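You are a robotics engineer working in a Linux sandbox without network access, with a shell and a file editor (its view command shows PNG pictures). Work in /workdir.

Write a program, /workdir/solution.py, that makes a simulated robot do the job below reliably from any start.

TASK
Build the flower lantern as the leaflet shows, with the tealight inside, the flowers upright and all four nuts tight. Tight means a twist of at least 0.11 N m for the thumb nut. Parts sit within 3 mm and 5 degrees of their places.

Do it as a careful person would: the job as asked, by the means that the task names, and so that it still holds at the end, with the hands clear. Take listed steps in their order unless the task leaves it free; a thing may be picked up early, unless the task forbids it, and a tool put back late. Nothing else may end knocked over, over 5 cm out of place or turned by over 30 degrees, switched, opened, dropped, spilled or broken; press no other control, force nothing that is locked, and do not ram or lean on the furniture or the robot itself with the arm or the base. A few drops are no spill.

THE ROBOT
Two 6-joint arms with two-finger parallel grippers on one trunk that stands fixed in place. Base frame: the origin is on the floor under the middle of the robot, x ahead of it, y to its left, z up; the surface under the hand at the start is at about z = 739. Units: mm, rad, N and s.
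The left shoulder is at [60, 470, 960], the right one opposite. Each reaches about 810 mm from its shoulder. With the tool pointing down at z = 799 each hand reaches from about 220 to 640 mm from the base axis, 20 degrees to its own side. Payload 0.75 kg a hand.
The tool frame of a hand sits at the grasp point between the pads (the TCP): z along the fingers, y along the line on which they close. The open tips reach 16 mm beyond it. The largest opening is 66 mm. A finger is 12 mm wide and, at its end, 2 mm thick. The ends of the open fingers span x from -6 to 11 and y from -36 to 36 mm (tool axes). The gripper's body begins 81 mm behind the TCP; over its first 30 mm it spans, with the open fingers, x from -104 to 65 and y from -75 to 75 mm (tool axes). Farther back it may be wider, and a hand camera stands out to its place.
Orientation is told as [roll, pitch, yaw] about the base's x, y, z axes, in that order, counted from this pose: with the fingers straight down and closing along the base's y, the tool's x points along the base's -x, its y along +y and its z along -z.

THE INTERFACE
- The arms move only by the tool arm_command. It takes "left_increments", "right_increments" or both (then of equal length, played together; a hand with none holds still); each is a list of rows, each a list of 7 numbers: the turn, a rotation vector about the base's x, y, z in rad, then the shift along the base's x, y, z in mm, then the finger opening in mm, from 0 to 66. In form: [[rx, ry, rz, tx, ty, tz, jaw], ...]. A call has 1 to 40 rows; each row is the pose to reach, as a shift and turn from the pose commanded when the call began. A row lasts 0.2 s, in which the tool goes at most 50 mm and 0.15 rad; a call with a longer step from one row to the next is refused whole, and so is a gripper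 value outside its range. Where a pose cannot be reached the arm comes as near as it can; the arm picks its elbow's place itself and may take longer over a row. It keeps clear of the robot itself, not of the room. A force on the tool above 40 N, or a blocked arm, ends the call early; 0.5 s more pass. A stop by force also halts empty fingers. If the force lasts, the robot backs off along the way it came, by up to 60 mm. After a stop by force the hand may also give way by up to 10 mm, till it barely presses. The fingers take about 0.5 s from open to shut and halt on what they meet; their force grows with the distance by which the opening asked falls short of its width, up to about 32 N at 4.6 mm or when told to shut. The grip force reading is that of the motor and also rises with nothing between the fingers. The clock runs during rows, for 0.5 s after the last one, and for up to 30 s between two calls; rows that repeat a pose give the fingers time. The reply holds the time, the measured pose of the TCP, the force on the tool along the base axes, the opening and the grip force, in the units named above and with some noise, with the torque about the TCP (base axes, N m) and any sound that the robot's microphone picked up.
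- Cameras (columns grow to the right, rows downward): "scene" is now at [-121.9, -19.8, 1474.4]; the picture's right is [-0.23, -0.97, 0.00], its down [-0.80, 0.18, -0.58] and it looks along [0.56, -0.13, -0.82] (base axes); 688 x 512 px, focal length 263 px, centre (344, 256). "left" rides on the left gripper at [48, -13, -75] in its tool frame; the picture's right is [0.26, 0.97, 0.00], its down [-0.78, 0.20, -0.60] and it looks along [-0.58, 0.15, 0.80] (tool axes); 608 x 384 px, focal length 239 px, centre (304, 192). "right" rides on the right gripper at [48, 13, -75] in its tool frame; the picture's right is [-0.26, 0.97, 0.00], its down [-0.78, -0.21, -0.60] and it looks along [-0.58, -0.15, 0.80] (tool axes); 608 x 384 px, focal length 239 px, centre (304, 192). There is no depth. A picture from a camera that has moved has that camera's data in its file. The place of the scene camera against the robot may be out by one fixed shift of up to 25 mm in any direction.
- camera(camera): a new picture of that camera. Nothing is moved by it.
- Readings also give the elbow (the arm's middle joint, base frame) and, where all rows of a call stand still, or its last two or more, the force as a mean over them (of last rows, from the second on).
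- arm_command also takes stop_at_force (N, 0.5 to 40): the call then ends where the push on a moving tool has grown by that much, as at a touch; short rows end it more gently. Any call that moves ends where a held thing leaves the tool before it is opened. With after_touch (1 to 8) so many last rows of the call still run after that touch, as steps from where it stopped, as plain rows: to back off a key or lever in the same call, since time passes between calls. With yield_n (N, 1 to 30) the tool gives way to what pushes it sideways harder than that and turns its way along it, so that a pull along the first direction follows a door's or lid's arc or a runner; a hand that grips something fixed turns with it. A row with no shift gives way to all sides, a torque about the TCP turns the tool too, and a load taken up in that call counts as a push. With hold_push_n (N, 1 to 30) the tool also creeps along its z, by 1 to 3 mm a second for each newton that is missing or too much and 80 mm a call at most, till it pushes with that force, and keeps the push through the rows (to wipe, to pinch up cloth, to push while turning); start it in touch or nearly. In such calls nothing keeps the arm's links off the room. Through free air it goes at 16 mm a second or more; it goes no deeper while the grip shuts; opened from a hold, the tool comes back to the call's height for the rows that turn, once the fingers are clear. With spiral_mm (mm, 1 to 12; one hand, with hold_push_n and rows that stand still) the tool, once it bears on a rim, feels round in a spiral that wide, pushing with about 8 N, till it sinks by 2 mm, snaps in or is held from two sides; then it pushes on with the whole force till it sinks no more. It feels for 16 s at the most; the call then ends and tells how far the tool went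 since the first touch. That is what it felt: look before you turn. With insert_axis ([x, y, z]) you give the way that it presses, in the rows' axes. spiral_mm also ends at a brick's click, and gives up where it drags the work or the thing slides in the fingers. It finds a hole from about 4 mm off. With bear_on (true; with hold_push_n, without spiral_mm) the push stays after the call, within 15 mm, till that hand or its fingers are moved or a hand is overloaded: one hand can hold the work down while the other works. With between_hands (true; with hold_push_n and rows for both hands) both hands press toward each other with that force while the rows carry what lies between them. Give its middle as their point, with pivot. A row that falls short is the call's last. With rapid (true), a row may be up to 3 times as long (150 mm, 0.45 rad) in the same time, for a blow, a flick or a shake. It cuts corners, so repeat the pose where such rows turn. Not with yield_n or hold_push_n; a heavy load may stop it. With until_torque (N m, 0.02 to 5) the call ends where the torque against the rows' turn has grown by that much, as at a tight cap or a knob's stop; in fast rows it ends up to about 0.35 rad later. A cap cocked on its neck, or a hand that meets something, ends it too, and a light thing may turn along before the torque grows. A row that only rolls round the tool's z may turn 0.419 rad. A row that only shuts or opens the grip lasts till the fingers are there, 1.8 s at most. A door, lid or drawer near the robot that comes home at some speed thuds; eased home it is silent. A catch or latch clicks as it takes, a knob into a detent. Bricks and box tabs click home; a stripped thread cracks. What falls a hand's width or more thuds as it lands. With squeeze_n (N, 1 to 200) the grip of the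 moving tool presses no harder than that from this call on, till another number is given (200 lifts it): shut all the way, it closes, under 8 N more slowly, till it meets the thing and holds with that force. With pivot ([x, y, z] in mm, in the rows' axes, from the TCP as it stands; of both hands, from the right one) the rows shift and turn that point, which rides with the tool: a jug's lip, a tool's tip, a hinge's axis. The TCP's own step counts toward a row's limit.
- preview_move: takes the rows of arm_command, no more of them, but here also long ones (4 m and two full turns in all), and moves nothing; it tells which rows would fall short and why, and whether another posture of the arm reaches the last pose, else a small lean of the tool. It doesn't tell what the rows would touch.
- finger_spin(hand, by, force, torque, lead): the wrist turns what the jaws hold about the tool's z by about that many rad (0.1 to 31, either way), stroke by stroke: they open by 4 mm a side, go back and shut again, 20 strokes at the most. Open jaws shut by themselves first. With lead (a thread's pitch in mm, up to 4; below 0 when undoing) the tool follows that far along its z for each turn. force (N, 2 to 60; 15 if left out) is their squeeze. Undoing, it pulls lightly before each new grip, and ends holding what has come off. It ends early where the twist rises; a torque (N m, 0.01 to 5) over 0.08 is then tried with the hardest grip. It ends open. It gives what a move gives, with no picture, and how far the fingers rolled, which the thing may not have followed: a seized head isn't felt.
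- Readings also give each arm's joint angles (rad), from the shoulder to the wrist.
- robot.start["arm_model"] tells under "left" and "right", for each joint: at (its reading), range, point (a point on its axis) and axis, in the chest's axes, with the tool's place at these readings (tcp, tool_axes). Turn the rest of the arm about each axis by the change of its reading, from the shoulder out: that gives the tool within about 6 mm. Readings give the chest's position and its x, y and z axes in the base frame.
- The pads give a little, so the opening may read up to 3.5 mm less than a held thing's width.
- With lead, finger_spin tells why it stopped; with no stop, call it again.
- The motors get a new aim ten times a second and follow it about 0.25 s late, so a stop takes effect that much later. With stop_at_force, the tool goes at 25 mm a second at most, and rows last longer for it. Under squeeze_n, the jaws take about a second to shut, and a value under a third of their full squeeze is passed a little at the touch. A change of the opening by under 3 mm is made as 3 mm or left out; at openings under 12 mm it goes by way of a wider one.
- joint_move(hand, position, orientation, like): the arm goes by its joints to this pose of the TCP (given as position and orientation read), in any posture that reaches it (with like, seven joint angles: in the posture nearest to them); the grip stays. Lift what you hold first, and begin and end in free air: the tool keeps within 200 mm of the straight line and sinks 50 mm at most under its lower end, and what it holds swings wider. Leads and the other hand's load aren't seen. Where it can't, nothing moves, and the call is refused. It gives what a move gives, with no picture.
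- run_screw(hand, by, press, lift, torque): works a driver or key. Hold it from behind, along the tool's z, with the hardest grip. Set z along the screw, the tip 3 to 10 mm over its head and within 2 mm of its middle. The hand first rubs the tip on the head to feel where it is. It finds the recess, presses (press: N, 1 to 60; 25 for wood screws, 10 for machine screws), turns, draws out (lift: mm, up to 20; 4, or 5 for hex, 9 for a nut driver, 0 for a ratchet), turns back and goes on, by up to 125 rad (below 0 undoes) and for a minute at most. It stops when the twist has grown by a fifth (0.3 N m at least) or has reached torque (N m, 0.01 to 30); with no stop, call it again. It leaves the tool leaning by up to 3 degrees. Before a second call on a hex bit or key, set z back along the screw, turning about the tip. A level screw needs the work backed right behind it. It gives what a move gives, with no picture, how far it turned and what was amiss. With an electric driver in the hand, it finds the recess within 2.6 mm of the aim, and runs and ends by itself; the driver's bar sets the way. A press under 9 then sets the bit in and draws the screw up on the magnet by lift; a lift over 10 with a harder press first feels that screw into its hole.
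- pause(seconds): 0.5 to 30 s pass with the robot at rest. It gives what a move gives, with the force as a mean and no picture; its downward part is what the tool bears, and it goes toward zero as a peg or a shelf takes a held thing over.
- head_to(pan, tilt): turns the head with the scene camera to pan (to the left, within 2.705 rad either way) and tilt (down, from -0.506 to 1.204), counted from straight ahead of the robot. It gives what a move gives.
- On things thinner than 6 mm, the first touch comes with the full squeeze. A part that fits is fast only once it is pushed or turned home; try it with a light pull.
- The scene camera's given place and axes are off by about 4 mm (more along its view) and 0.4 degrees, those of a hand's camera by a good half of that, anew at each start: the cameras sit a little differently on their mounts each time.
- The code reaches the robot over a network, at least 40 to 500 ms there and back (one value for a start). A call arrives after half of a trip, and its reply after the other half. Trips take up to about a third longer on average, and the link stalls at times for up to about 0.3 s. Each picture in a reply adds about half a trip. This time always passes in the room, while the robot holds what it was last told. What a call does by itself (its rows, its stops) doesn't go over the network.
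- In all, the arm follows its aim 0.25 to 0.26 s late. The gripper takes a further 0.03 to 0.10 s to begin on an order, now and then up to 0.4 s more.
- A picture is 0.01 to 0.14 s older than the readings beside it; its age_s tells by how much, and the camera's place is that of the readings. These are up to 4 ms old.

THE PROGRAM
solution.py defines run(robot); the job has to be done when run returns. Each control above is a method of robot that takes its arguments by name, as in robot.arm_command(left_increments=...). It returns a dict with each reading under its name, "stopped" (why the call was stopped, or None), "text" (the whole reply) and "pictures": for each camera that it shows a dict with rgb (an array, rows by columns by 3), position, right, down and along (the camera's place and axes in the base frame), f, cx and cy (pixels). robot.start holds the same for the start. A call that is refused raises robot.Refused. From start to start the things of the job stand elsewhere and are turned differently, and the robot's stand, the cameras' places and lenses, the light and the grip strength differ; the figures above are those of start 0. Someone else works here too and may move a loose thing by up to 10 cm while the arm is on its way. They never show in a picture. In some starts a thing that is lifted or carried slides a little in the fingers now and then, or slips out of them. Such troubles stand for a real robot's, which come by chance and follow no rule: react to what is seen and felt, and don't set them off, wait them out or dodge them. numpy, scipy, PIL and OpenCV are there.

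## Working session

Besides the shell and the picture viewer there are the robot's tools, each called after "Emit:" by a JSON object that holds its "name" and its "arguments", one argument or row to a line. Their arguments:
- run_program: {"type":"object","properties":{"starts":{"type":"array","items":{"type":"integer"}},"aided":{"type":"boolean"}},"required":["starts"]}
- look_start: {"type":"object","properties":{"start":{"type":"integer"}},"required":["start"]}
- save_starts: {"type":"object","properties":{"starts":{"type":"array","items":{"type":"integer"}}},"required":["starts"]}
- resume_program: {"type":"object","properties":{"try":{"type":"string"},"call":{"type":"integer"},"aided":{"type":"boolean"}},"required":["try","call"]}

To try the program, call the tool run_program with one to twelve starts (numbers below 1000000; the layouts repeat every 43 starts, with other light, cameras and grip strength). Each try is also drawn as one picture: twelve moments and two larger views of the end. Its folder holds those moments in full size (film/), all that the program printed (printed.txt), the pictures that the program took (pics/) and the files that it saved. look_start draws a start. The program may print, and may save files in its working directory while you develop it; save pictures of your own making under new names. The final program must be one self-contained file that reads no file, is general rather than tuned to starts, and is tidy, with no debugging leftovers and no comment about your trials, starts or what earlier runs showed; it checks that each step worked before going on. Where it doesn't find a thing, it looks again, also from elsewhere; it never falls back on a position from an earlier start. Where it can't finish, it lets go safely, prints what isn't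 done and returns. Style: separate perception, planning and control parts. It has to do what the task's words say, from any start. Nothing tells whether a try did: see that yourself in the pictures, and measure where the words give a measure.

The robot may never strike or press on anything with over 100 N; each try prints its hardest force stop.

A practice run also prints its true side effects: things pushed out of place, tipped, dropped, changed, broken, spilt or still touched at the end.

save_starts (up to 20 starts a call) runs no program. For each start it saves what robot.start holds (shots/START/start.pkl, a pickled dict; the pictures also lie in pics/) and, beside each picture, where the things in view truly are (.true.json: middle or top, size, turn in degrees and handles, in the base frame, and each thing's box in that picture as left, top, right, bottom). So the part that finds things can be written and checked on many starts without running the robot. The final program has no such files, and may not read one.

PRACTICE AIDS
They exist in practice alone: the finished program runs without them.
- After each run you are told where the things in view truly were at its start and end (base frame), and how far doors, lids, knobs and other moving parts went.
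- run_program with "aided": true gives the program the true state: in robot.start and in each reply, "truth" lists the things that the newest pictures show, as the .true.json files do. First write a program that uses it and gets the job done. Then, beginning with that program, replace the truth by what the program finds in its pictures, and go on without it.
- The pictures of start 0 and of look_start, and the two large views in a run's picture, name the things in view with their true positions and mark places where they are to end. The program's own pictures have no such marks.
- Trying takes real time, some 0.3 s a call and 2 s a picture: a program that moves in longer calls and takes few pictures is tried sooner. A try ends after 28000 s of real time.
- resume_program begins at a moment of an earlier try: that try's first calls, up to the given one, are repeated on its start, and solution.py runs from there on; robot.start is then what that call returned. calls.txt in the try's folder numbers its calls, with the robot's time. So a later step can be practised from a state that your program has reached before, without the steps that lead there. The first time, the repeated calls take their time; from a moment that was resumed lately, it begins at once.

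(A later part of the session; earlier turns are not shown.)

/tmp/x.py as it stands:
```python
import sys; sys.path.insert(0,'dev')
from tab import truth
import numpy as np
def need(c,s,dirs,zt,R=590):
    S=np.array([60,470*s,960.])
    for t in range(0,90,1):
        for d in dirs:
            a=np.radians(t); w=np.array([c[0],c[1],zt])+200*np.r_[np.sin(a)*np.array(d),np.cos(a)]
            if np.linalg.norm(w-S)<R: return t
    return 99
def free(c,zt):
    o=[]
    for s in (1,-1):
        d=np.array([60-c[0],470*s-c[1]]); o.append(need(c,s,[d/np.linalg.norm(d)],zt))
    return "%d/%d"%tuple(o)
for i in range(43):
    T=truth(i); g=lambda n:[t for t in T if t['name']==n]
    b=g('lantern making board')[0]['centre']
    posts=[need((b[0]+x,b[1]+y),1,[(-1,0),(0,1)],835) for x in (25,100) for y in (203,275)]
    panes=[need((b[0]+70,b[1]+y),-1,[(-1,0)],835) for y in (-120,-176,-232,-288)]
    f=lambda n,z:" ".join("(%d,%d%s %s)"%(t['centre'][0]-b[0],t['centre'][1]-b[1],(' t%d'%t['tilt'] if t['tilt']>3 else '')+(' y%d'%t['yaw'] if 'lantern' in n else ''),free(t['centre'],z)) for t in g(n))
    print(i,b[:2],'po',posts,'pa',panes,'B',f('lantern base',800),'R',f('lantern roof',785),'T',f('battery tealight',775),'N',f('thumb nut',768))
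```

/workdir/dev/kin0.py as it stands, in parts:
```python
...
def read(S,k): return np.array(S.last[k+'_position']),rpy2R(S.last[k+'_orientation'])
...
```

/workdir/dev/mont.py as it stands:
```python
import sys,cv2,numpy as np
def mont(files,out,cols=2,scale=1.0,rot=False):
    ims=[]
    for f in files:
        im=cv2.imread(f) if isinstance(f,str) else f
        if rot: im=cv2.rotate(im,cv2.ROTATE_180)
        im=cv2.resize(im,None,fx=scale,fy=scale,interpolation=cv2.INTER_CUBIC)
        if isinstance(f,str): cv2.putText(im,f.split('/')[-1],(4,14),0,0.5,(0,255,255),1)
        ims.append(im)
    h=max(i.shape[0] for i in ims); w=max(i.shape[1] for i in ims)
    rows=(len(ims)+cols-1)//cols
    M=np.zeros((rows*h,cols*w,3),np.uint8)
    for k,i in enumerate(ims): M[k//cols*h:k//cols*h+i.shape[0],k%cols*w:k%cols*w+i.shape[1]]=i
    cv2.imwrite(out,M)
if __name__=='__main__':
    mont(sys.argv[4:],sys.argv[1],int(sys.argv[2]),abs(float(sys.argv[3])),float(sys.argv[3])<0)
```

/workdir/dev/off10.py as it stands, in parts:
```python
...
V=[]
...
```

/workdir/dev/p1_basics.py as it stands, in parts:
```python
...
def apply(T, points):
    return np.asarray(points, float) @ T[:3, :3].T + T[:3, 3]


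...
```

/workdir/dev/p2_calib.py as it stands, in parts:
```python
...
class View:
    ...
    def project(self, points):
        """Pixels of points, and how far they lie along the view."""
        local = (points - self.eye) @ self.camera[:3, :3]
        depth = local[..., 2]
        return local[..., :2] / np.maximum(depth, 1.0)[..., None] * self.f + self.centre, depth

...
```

```bash
cd /workdir; export OMP_NUM_THREADS=1 OPENBLAS_NUM_THREADS=1; sed -i "s/    b=g('lantern making board')\[0\]\['centre'\]/    if not g('lantern making board'): print(i,[(t['name'][-6:],t['centre']) for t in T]); continue\n    b=g('lantern making board')[0]['centre']/; s/range(43)/range(8,43)/" /tmp/x.py; python3 /tmp/x.py | sed 's/\.0//g; s/, /,/g'; cat shots/3/pics/000_scene.true.json | head -c 1500
```

```text
8 [('n base',[525,80,810]),('alight',[615,177,769]),('n roof',[381,320,771]),('d post',[575,355,796]),('r pane',[545,-40,793]),('d post',[575,283,796]),('r pane',[545,-96,793]),('d post',[500,355,796]),('r pane',[545,-152,793]),('d post',[500,283,796]),('r pane',[545,-208,793]),('mb nut',[635,127,752]),('mb nut',[397,64,756]),('mb nut',[456,-142,756]),('mb nut',[380,-230,756])]
9 [475,-20] po [0,0,2,0] pa [1,0,0,0] B (50,0 y-90 26/17) R (-84,211 y33 0/49) T (130,125 20/99) N (-160,-61 5/0) (-145,-11 0/0) (-75,-293 99/0) (-9,-259 99/0)
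10 [475,80] po [0,0,0,0] pa [26,10,0,0] B (35,-17 y89 6/33) R (-93,214 y12 0/99) T (-133,-3 0/8) N (-159,67 t43 0/23) (-108,-63 0/0) (-13,-225 48/0) (-129,-269 41/0)
11 [475,-70] po [0,0,11,0] pa [0,0,0,0] B (50,0 y-90 38/8) R (-80,186 y-133 0/26) T (159,315 t29 8/99) N (1,-97 65/0) (-103,-51 24/0) (-1,-285 99/0) (-95,-299 99/0)
12 [475,30] po [0,0,0,0] pa [12,0,0,0] B (-24,-3 y-168 1/13) R (-119,236 y-158 0/99) T (-11,-113 29/0) N (-162,-331 t90 99/0) (73,-66 35/19) (-14,-207 65/0) (-85,-199 41/0)
13 [525,-70] po [4,0,25,13] pa [7,0,0,0] B (50,0 y-90 52/19) R (-104,160 y39 0/23) T (-17,-120 99/0) N (-73,-151 99/0) (-127,-24 20/0) (-84,-310 99/0) (-33,-197 99/0)
14 [425,30] po [0,0,0,0] pa [0,0,0,0] B (-56,-12 y33 0/0) R (-84,307 y95 0/99) T (35,150 0/66) N (140,-2 24/37) (-87,-329 t46 99/0) (-21,-266 99/0) (-122,-251 47/0)
15 [375,-70] po [0,0,0,0] pa [0,0,0,0] B (50,0 y-90 19/0) R (-102,41 y-131 0/0) T (131,149 1/37) N (45,-339 t90 99/0) (-136,-174 49/0) (-123,-276 99/0) (139,-201 99/0)
16 [425,30] po [0,0,0,0] pa [0,0,0,0] B (-68,-54 y-75 0/0) R (-75,150 y-90 0/38) T (-103,252 0/99) N (-94,50 0/7) (-145,46 0/0) (-122,-314 99/0) (-81,-234 46/0)
17 [475,-20] po [0,0,2,0] pa [1,0,0,0] B (19,-20 y-70 24/7) R (-63,287 y171 0/99) T (41,146 0/56) N (-111,-109 25/0) (-159,-291 t38 99/0) (-119,-303 99/0) (-4,-268 99/0)
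18 [425,30] po [0,0,0,0] pa [0,0,0,0] B (50,0 y-90 5/18) R (-78,181 y-113 0/49) T (143,159 0/99) N (-37,-116 17/0) (-146,-301 99/0) (19,-203 56/0) (-20,-303 99/0)
19 [425,-70] po [0,0,0,0] pa [0,0,0,0] B (10,-28 y179 28/0) R (-132,-108 y-170 30/0) T (-37,268 0/52) N (134,64 30/28) (61,149 0/32) (-33,-243 99/0) (-70,-298 99/0)
20 [425,-20] po [0,0,0,0] pa [0,0,0,0] B (2,-13 y-129 10/0) R (-131,180 y-87 0/25) T (-74,302 0/99) N (-159,-25 t47 0/0) (14,152 0/38) (-103,-203 51/0) (-18,-237 99/0)
21 [375,-20] po [0,0,0,0] pa [0,0,0,0] B (50,0 y-90 7/0) R (-71,211 y70 0/35) T (2,-151 39/0) N (-115,-61 0/0) (-104,-9 0/0) (-121,-214 46/0) (-43,-296 99/0)
22 [425,-70] po [0,0,0,0] pa [0,0,0,0] B (50,0 y-90 28/0) R (-111,97 y4 0/0) T (-16,141 0/16) N (-132,-297 99/0) (-119,-180 65/0) (-3,-239 99/0) (-51,-297 99/0)
23 [375,-20] po [0,0,0,0] pa [0,0,0,0] B (50,0 y-90 7/0) R (-70,301 y19 0/99) T (165,-90 t19 58/3) N (-158,-93 t43 4/0) (5,-98 24/0) (163,-232 t90 99/0) (163,-277 t90 99/0)
24 [425,30] po [0,0,0,0] pa [0,0,0,0] B (35,-32 y-14 9/8) R (-83,258 y-73 0/99) T (162,159 t22 3/99) N (-96,-8 0/0) (148,-67 42/25) (0,-277 99/0) (180,-302 t180 99/0)
25 [475,80] po [0,0,0,0] pa [26,10,0,0] B (51,-36 y7 13/32) R (-69,200 y-82 0/99) T (-138,32 0/16) N (-135,-196 18/0) (-111,-94 0/0) (132,-298 99/4) (-124,-290 50/0)
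26 [425,30] po [0,0,0,0] pa [0,0,0,0] B (50,0 y-90 5/18) R (-72,170 y-90 0/46) T (-95,-21 0/0) N (-135,-286 66/0) (27,-330 t42 99/0) (-123,-239 42/0)
27 [425,30] po [0,0,0,0] pa [0,0,0,0] B (50,0 y-90 5/18) R (-118,261 y-116 0/99) T (121,154 0/99) N (29,-91 21/0) (-93,-18 0/0) (-25,-217 50/0) (-111,-197 29/0)
28 [('n base',[525,30,810]),('alight',[634,-105,767]),('n roof',[359,224,771]),('d post',[575,305,796]),('r pane',[545,-90,793]),('d post',[575,233,796]),('r pane',[545,-146,793]),('d post',[500,305,796]),('r pane',[545,-202,793]),('d post',[500,233,796]),('r pane',[545,-258,793]),('mb nut',[362,-16,756]),('mb nut',[611,66,757]),('mb nut',[477,-284,756]),('mb nut',[362,-269,756])]
29 [475,80] po [0,0,0,0] pa [26,10,0,0] B (50,0 y-90 6/41) R (-126,56 y112 0/25) T (-164,-107 t24 0/0) N (-90,-63 0/0) (-100,-161 13/0) (-10,-199 40/0) (-66,-234 40/0)
30 [475,-20] po [0,0,2,0] pa [1,0,0,0] B (-6,-10 y-97 17/4) R (-117,219 y147 0/46) T (-142,-60 7/0) N (128,-137 99/11) (-159,-124 t47 23/0) (-71,-239 99/0) (-28,-199 99/0)
31 [475,-70] po [0,0,11,0] pa [0,0,0,0] B (28,-11 y109 36/1) R (-93,193 y41 0/26) T (-138,10 3/0) N (146,-126 99/10) (-75,-100 44/0) (-120,-307 99/0) (6,-238 99/0)
32 [425,-20] po [0,0,0,0] pa [0,0,0,0] B (50,0 y-90 16/7) R (-109,-26 y81 0/0) T (-26,169 0/36) N (-3,-163 54/0) (-113,-156 32/0) (-75,-210 62/0) (-110,-295 99/0)
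33 [375,-20] po [0,0,0,0] pa [0,0,0,0] B (-17,-29 y-165 3/0) R (-75,202 y145 0/32) T (47,127 0/28) N (145,55 13/28) (-7,-157 40/0) (-40,-258 99/0) (-101,-261 99/0)
34 [475,-20] po [0,0,2,0] pa [1,0,0,0] B (50,0 y-90 26/17) R (-85,63 y-2 0/6) T (146,166 17/99) N (-122,213 0/44) (25,122 0/42) (-5,-311 99/0) (-61,-298 99/0)
35 [425,30] po [0,0,0,0] pa [0,0,0,0] B (53,99 y-106 0/45) R (-121,48 y-172 0/3) T (160,-78 t28 49/25) N (30,-90 21/0) (-26,-154 29/0) (-46,-233 53/0) (-100,-247 49/0)
36 [475,-20] po [0,0,2,0] pa [1,0,0,0] B (50,0 y-90 26/17) R (-81,116 y180 0/20) T (-168,-45 t19 0/0) N (146,-154 99/13) (-143,-150 32/0) (-68,-302 99/0) (144,-233 99/3)
37 [('n base',[502,82,810]),('alight',[379,205,768]),('n roof',[377,360,771]),('d post',[575,355,796]),('r pane',[545,-40,793]),('d post',[575,283,796]),('r pane',[545,-96,793]),('d post',[500,355,796]),('r pane',[545,-152,793]),('d post',[500,283,796]),('r pane',[545,-208,793]),('mb nut',[317,-40,750]),('mb nut',[363,14,756]),('mb nut',[464,-193,756]),('mb nut',[462,-129,756])]
38 [425,-70] po [0,0,0,0] pa [0,0,0,0] B (21,-22 y-169 28/0) R (-132,188 y96 0/13) T (76,92 12/21) N (-141,-138 39/0) (-126,-21 6/0) (-10,-259 99/0) (-130,-236 99/0)
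39 [375,-20] po [0,0,0,0] pa [0,0,0,0] B (50,0 y-90 7/0) R (-67,275 y74 0/68) T (-166,-79 t22 0/0) N (18,122 0/22) (-80,-195 43/0) (-95,-234 61/0) (11,-226 99/0)
40 [425,30] po [0,0,0,0] pa [0,0,0,0] B (50,0 y-90 5/18) R (-100,244 y159 0/99) T (117,334 t28 0/99) N (-144,-338 t90 99/0) (-93,42 0/5) (-19,-233 61/0) (-76,-205 37/0)
41 [425,30] po [0,0,0,0] pa [0,0,0,0] B (50,0 y-90 5/18) R (-115,132 y12 0/27) T (159,19 t29 25/49) N (-124,-82 0/0) (-124,-192 26/0) (-74,-307 99/0) (-26,-206 46/0)
42 [475,-70] po [0,0,11,0] pa [0,0,0,0] B (38,-31 y-80 45/0) R (-125,69 y87 0/0) T (-43,304 0/99) N (20,146 0/33) (64,145 9/44) (5,-198 99/0) (-28,-258 99/0)
{"time_s": 0.0, "things": [{"name": "lantern base", "centre": [307.0, -18.0, 809.0], "size": [120.0, 120.0, 119.0], "yaw": -99.0, "tilt": 0, "foot_top_z": [750.0, 869.0], "box": [316, 261, 357, 312]}, {"name": "battery tealight", "centre": [523.0, 37.0, 769.0], "size": [38.0, 38.0, 37.0], "yaw": 12.0, "tilt": 0, "foot_top_z": [751.0, 788.0], "box": [314, 237, 325, 248]}, {"name": "lantern roof", "centre": [302.0, 166.0, 771.0], "size": [112.0, 112.0, 42.0], "yaw": -19.0, "tilt": 0, "foot_top_z": [750.0, 792.0], "box": [256, 280, 303, 319]}, {"name": "grooved post", "centre": [475.0, 255.0, 796.0], "size": [18.0, 18.0, 92.0], "yaw": -90.0, "tilt": 0, "foot_top_z": [750.0, 843.0], "box": [249, 239, 262, 260]}, {"name": "flower pane", "centre": [445.0, -140.0, 793.0], "size": [68.0, 4.0, 85.0], "yaw": 0.0, "tilt": 2, "foot_top_z": [750.0, 836.0], "box": [367, 235, 374, 266]}, {"name": "grooved post", "centre": [475.0, 183.0, 796.0], "size": [18.0, 18.0, 92.0], "yaw": -90.0, "tilt": 0, "foot_top_z": [750.0, 843.0], "box": [271, 238, 282, 259]}, {"name": "flower pane", "centre": [445.0, -196.0, 793.0], "size": [68.0, 4.0, 85.0], "yaw":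 0.0, "tilt": 2, "foot_top_z": [750.0, 836.0], "box": [382, 234, 391, 265]}, {"name": "grooved post", "centre": [400.0, 255.0, 796.0], "size": [18.0, 18.0, 92.0], "yaw": -90.0, "tilt": 0, "foot_top_z": [750.0, 842.0], "box": [245, 257, 259, 278]}, {"name": "flower pane", "centre": [445.0, -252.0, 793.0], "size": [68.0, 4.0, 85.0], "yaw": 0.0, "tilt":
```

```bash
cd /workdir; export OMP_NUM_THREADS=1 OPENBLAS_NUM_THREADS=1; cat dev/world3.py; cat > /tmp/x.py <<'E'
__name__='x'; exec(open('/workdir/dev/off10.py').read())
from mont import mont
C=[v for v in V if v.tag=='close']
def crop(v,c,r,s):
    p,d=v.project(np.array(c,float)); M=np.array([[s,0,r*s-p[0]*s],[0,s,r*s-p[1]*s]])
    im=cv2.warpAffine(v.rgb[...,::-1].copy(),M,(int(2*r*s),int(2*r*s)),flags=cv2.INTER_CUBIC)
    return ((im/255.)**0.7*255).astype(np.uint8)
mont([crop(C[i],(307,-18,790),125,3) for i in (17,19)],'/tmp/a.png',2,1.0)
E
python3 /tmp/x.py
```

```text
import sys; sys.path.insert(0,'/workdir/dev')
from kin0 import *
import cv2
V,X,K=pickle.load(open('/workdir/runs/008_start3/sfm.pkl','rb'))
x=np.array([20.57,-38.22,2.64,4.76,4.45,4.33,-18.84]); G=Rot.from_rotvec(x[:3]/1000).as_matrix(); o=np.array([300,0,800])
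T=lambda P:(P-o)@G.T*(1+x[6]/1000)+o+x[3:6]
for v in V: v['Cw']=T(v['Cs']); v['Rw']=G@v['Rs']
X=T(X)
def proj(v,P):
    Y=(P-v['Cw'])@v['Rw']; return Y[...,:2]/Y[...,2:]*v['f']+[v['cx']-.5,v['cy']-.5]
def ortho(vs,c,yaw,z,half,res):
    a=np.arange(-half,half,res)+res/2; gx,gy=np.meshgrid(a,-a); P=np.stack([gx,gy,0*gx],-1)@Rz(yaw).T+[c[0],c[1],z]
    out=[]
    for v in vs:
        uv=proj(v,P).astype(np.float32); out.append(cv2.remap(v['rgb'],uv[...,0],uv[...,1],cv2.INTER_CUBIC))
    return np.array(out)
```

View /tmp/a.png

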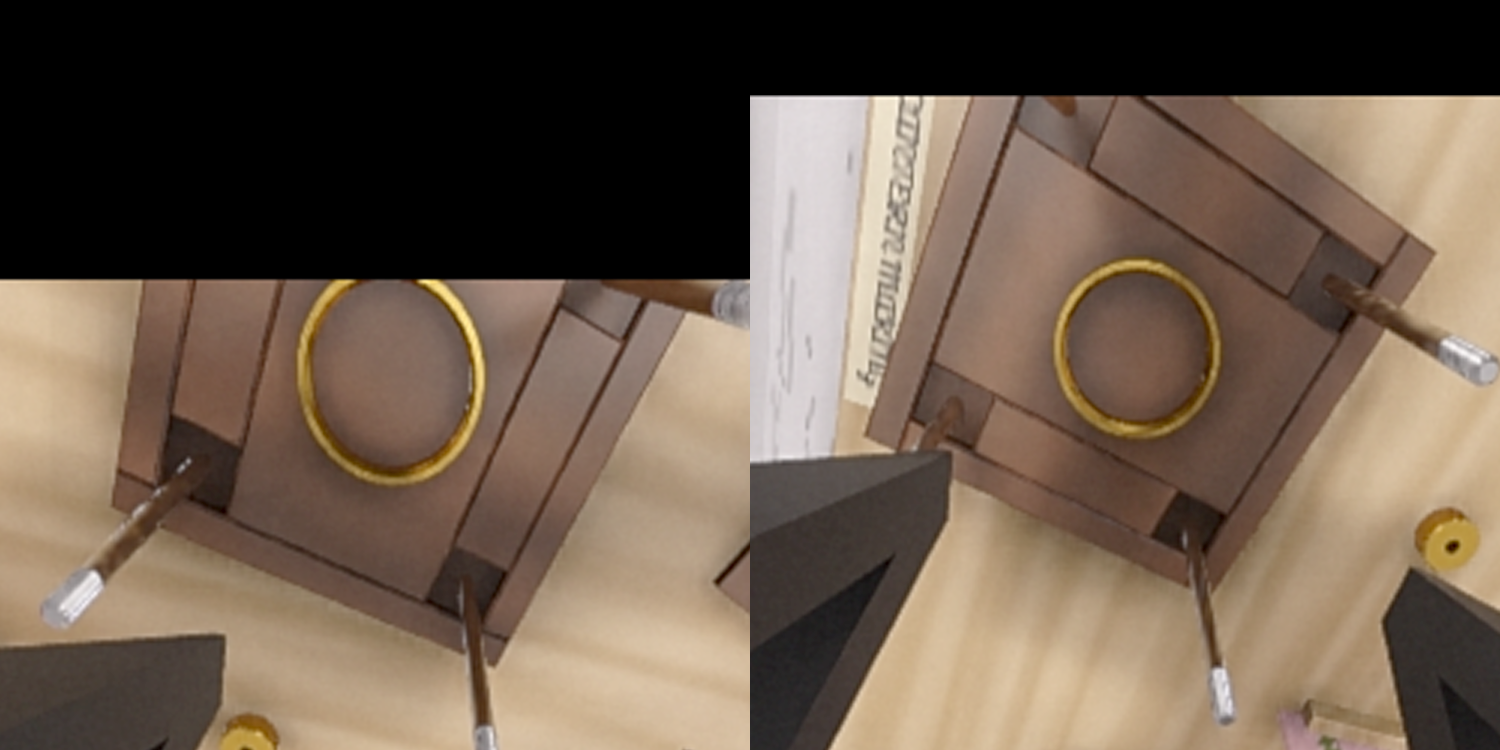

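```bash
cd /workdir; export OMP_NUM_THREADS=1 OPENBLAS_NUM_THREADS=1; cat > /tmp/x.py <<'E'
__name__='x'; exec(open('/workdir/dev/off10.py').read())
from mont import mont
J=[v for v in V if v.tag=='jaw']
print([v.opening for v in J])
ims=[]
for v in [V[0],V[1],J[1],J[3],J[5],J[6]]:
    im=((cv2.resize(v.rgb[...,::-1].copy(),None,fx=1,fy=1,interpolation=cv2.INTER_CUBIC)/255.)**0.5*255).astype(np.uint8)
    for s in (1,-1):
        w=v.opening/2
        pts=np.array([(x,s*(w+t),z) for z,x0,x1,th,i in [(16,-1,6,2,0),(0,-8,11,11,0),(-20,-16,17,19,0),(-48,-29,27,24,3)] for x in (x0,x1) for t in (i,th)])
        p,_=v.project(apply(v.tool,pts))
        for q in p: cv2.circle(im,tuple(int(round(a)) for a in q),2,(0,0,255),-1)
    ims.append(im)
mont(ims,'/tmp/a.png',3,1.0)
E
python3 /tmp/x.py
```

```text
[49.9, 35.9, 23.9, 17.9, 9.9, 3.9, 0.0]
```

View /tmp/a.png

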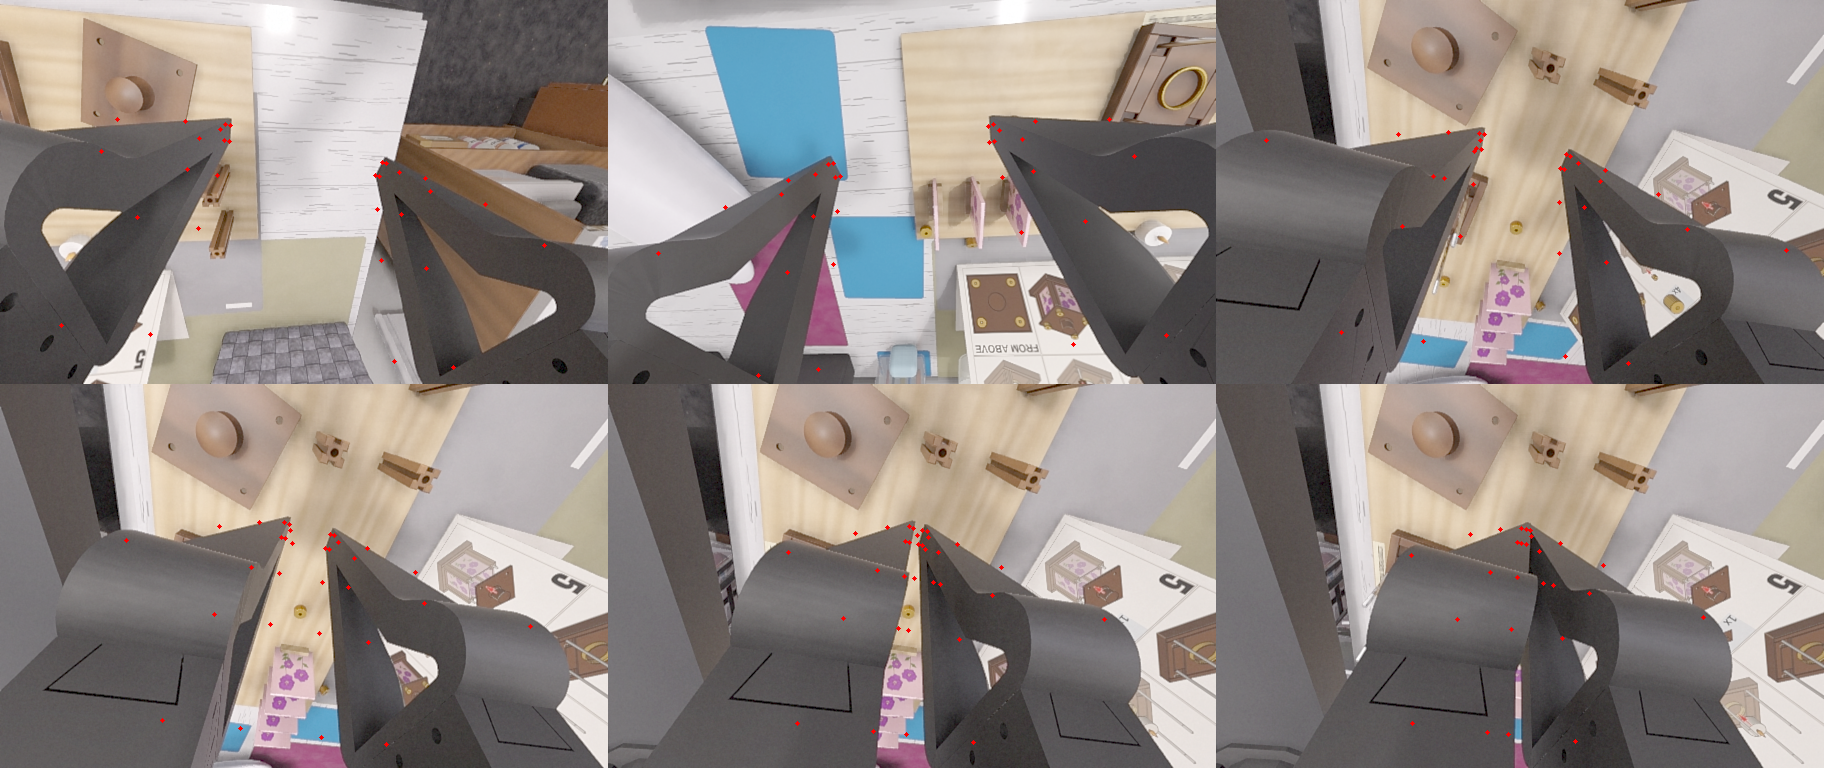

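```bash
cd /workdir; export OMP_NUM_THREADS=1 OPENBLAS_NUM_THREADS=1; cat > /tmp/x.py <<'E'
import sys; sys.path.insert(0,'dev')
import cv2
from mont import mont
mont([cv2.imread(f'shots/{i}/pics/000_scene.png')[120:400,170:520] for i in (4,6,13,24)],'/tmp/a.png',2,2.0)
E
python3 /tmp/x.py
```

```text
(no output)
```

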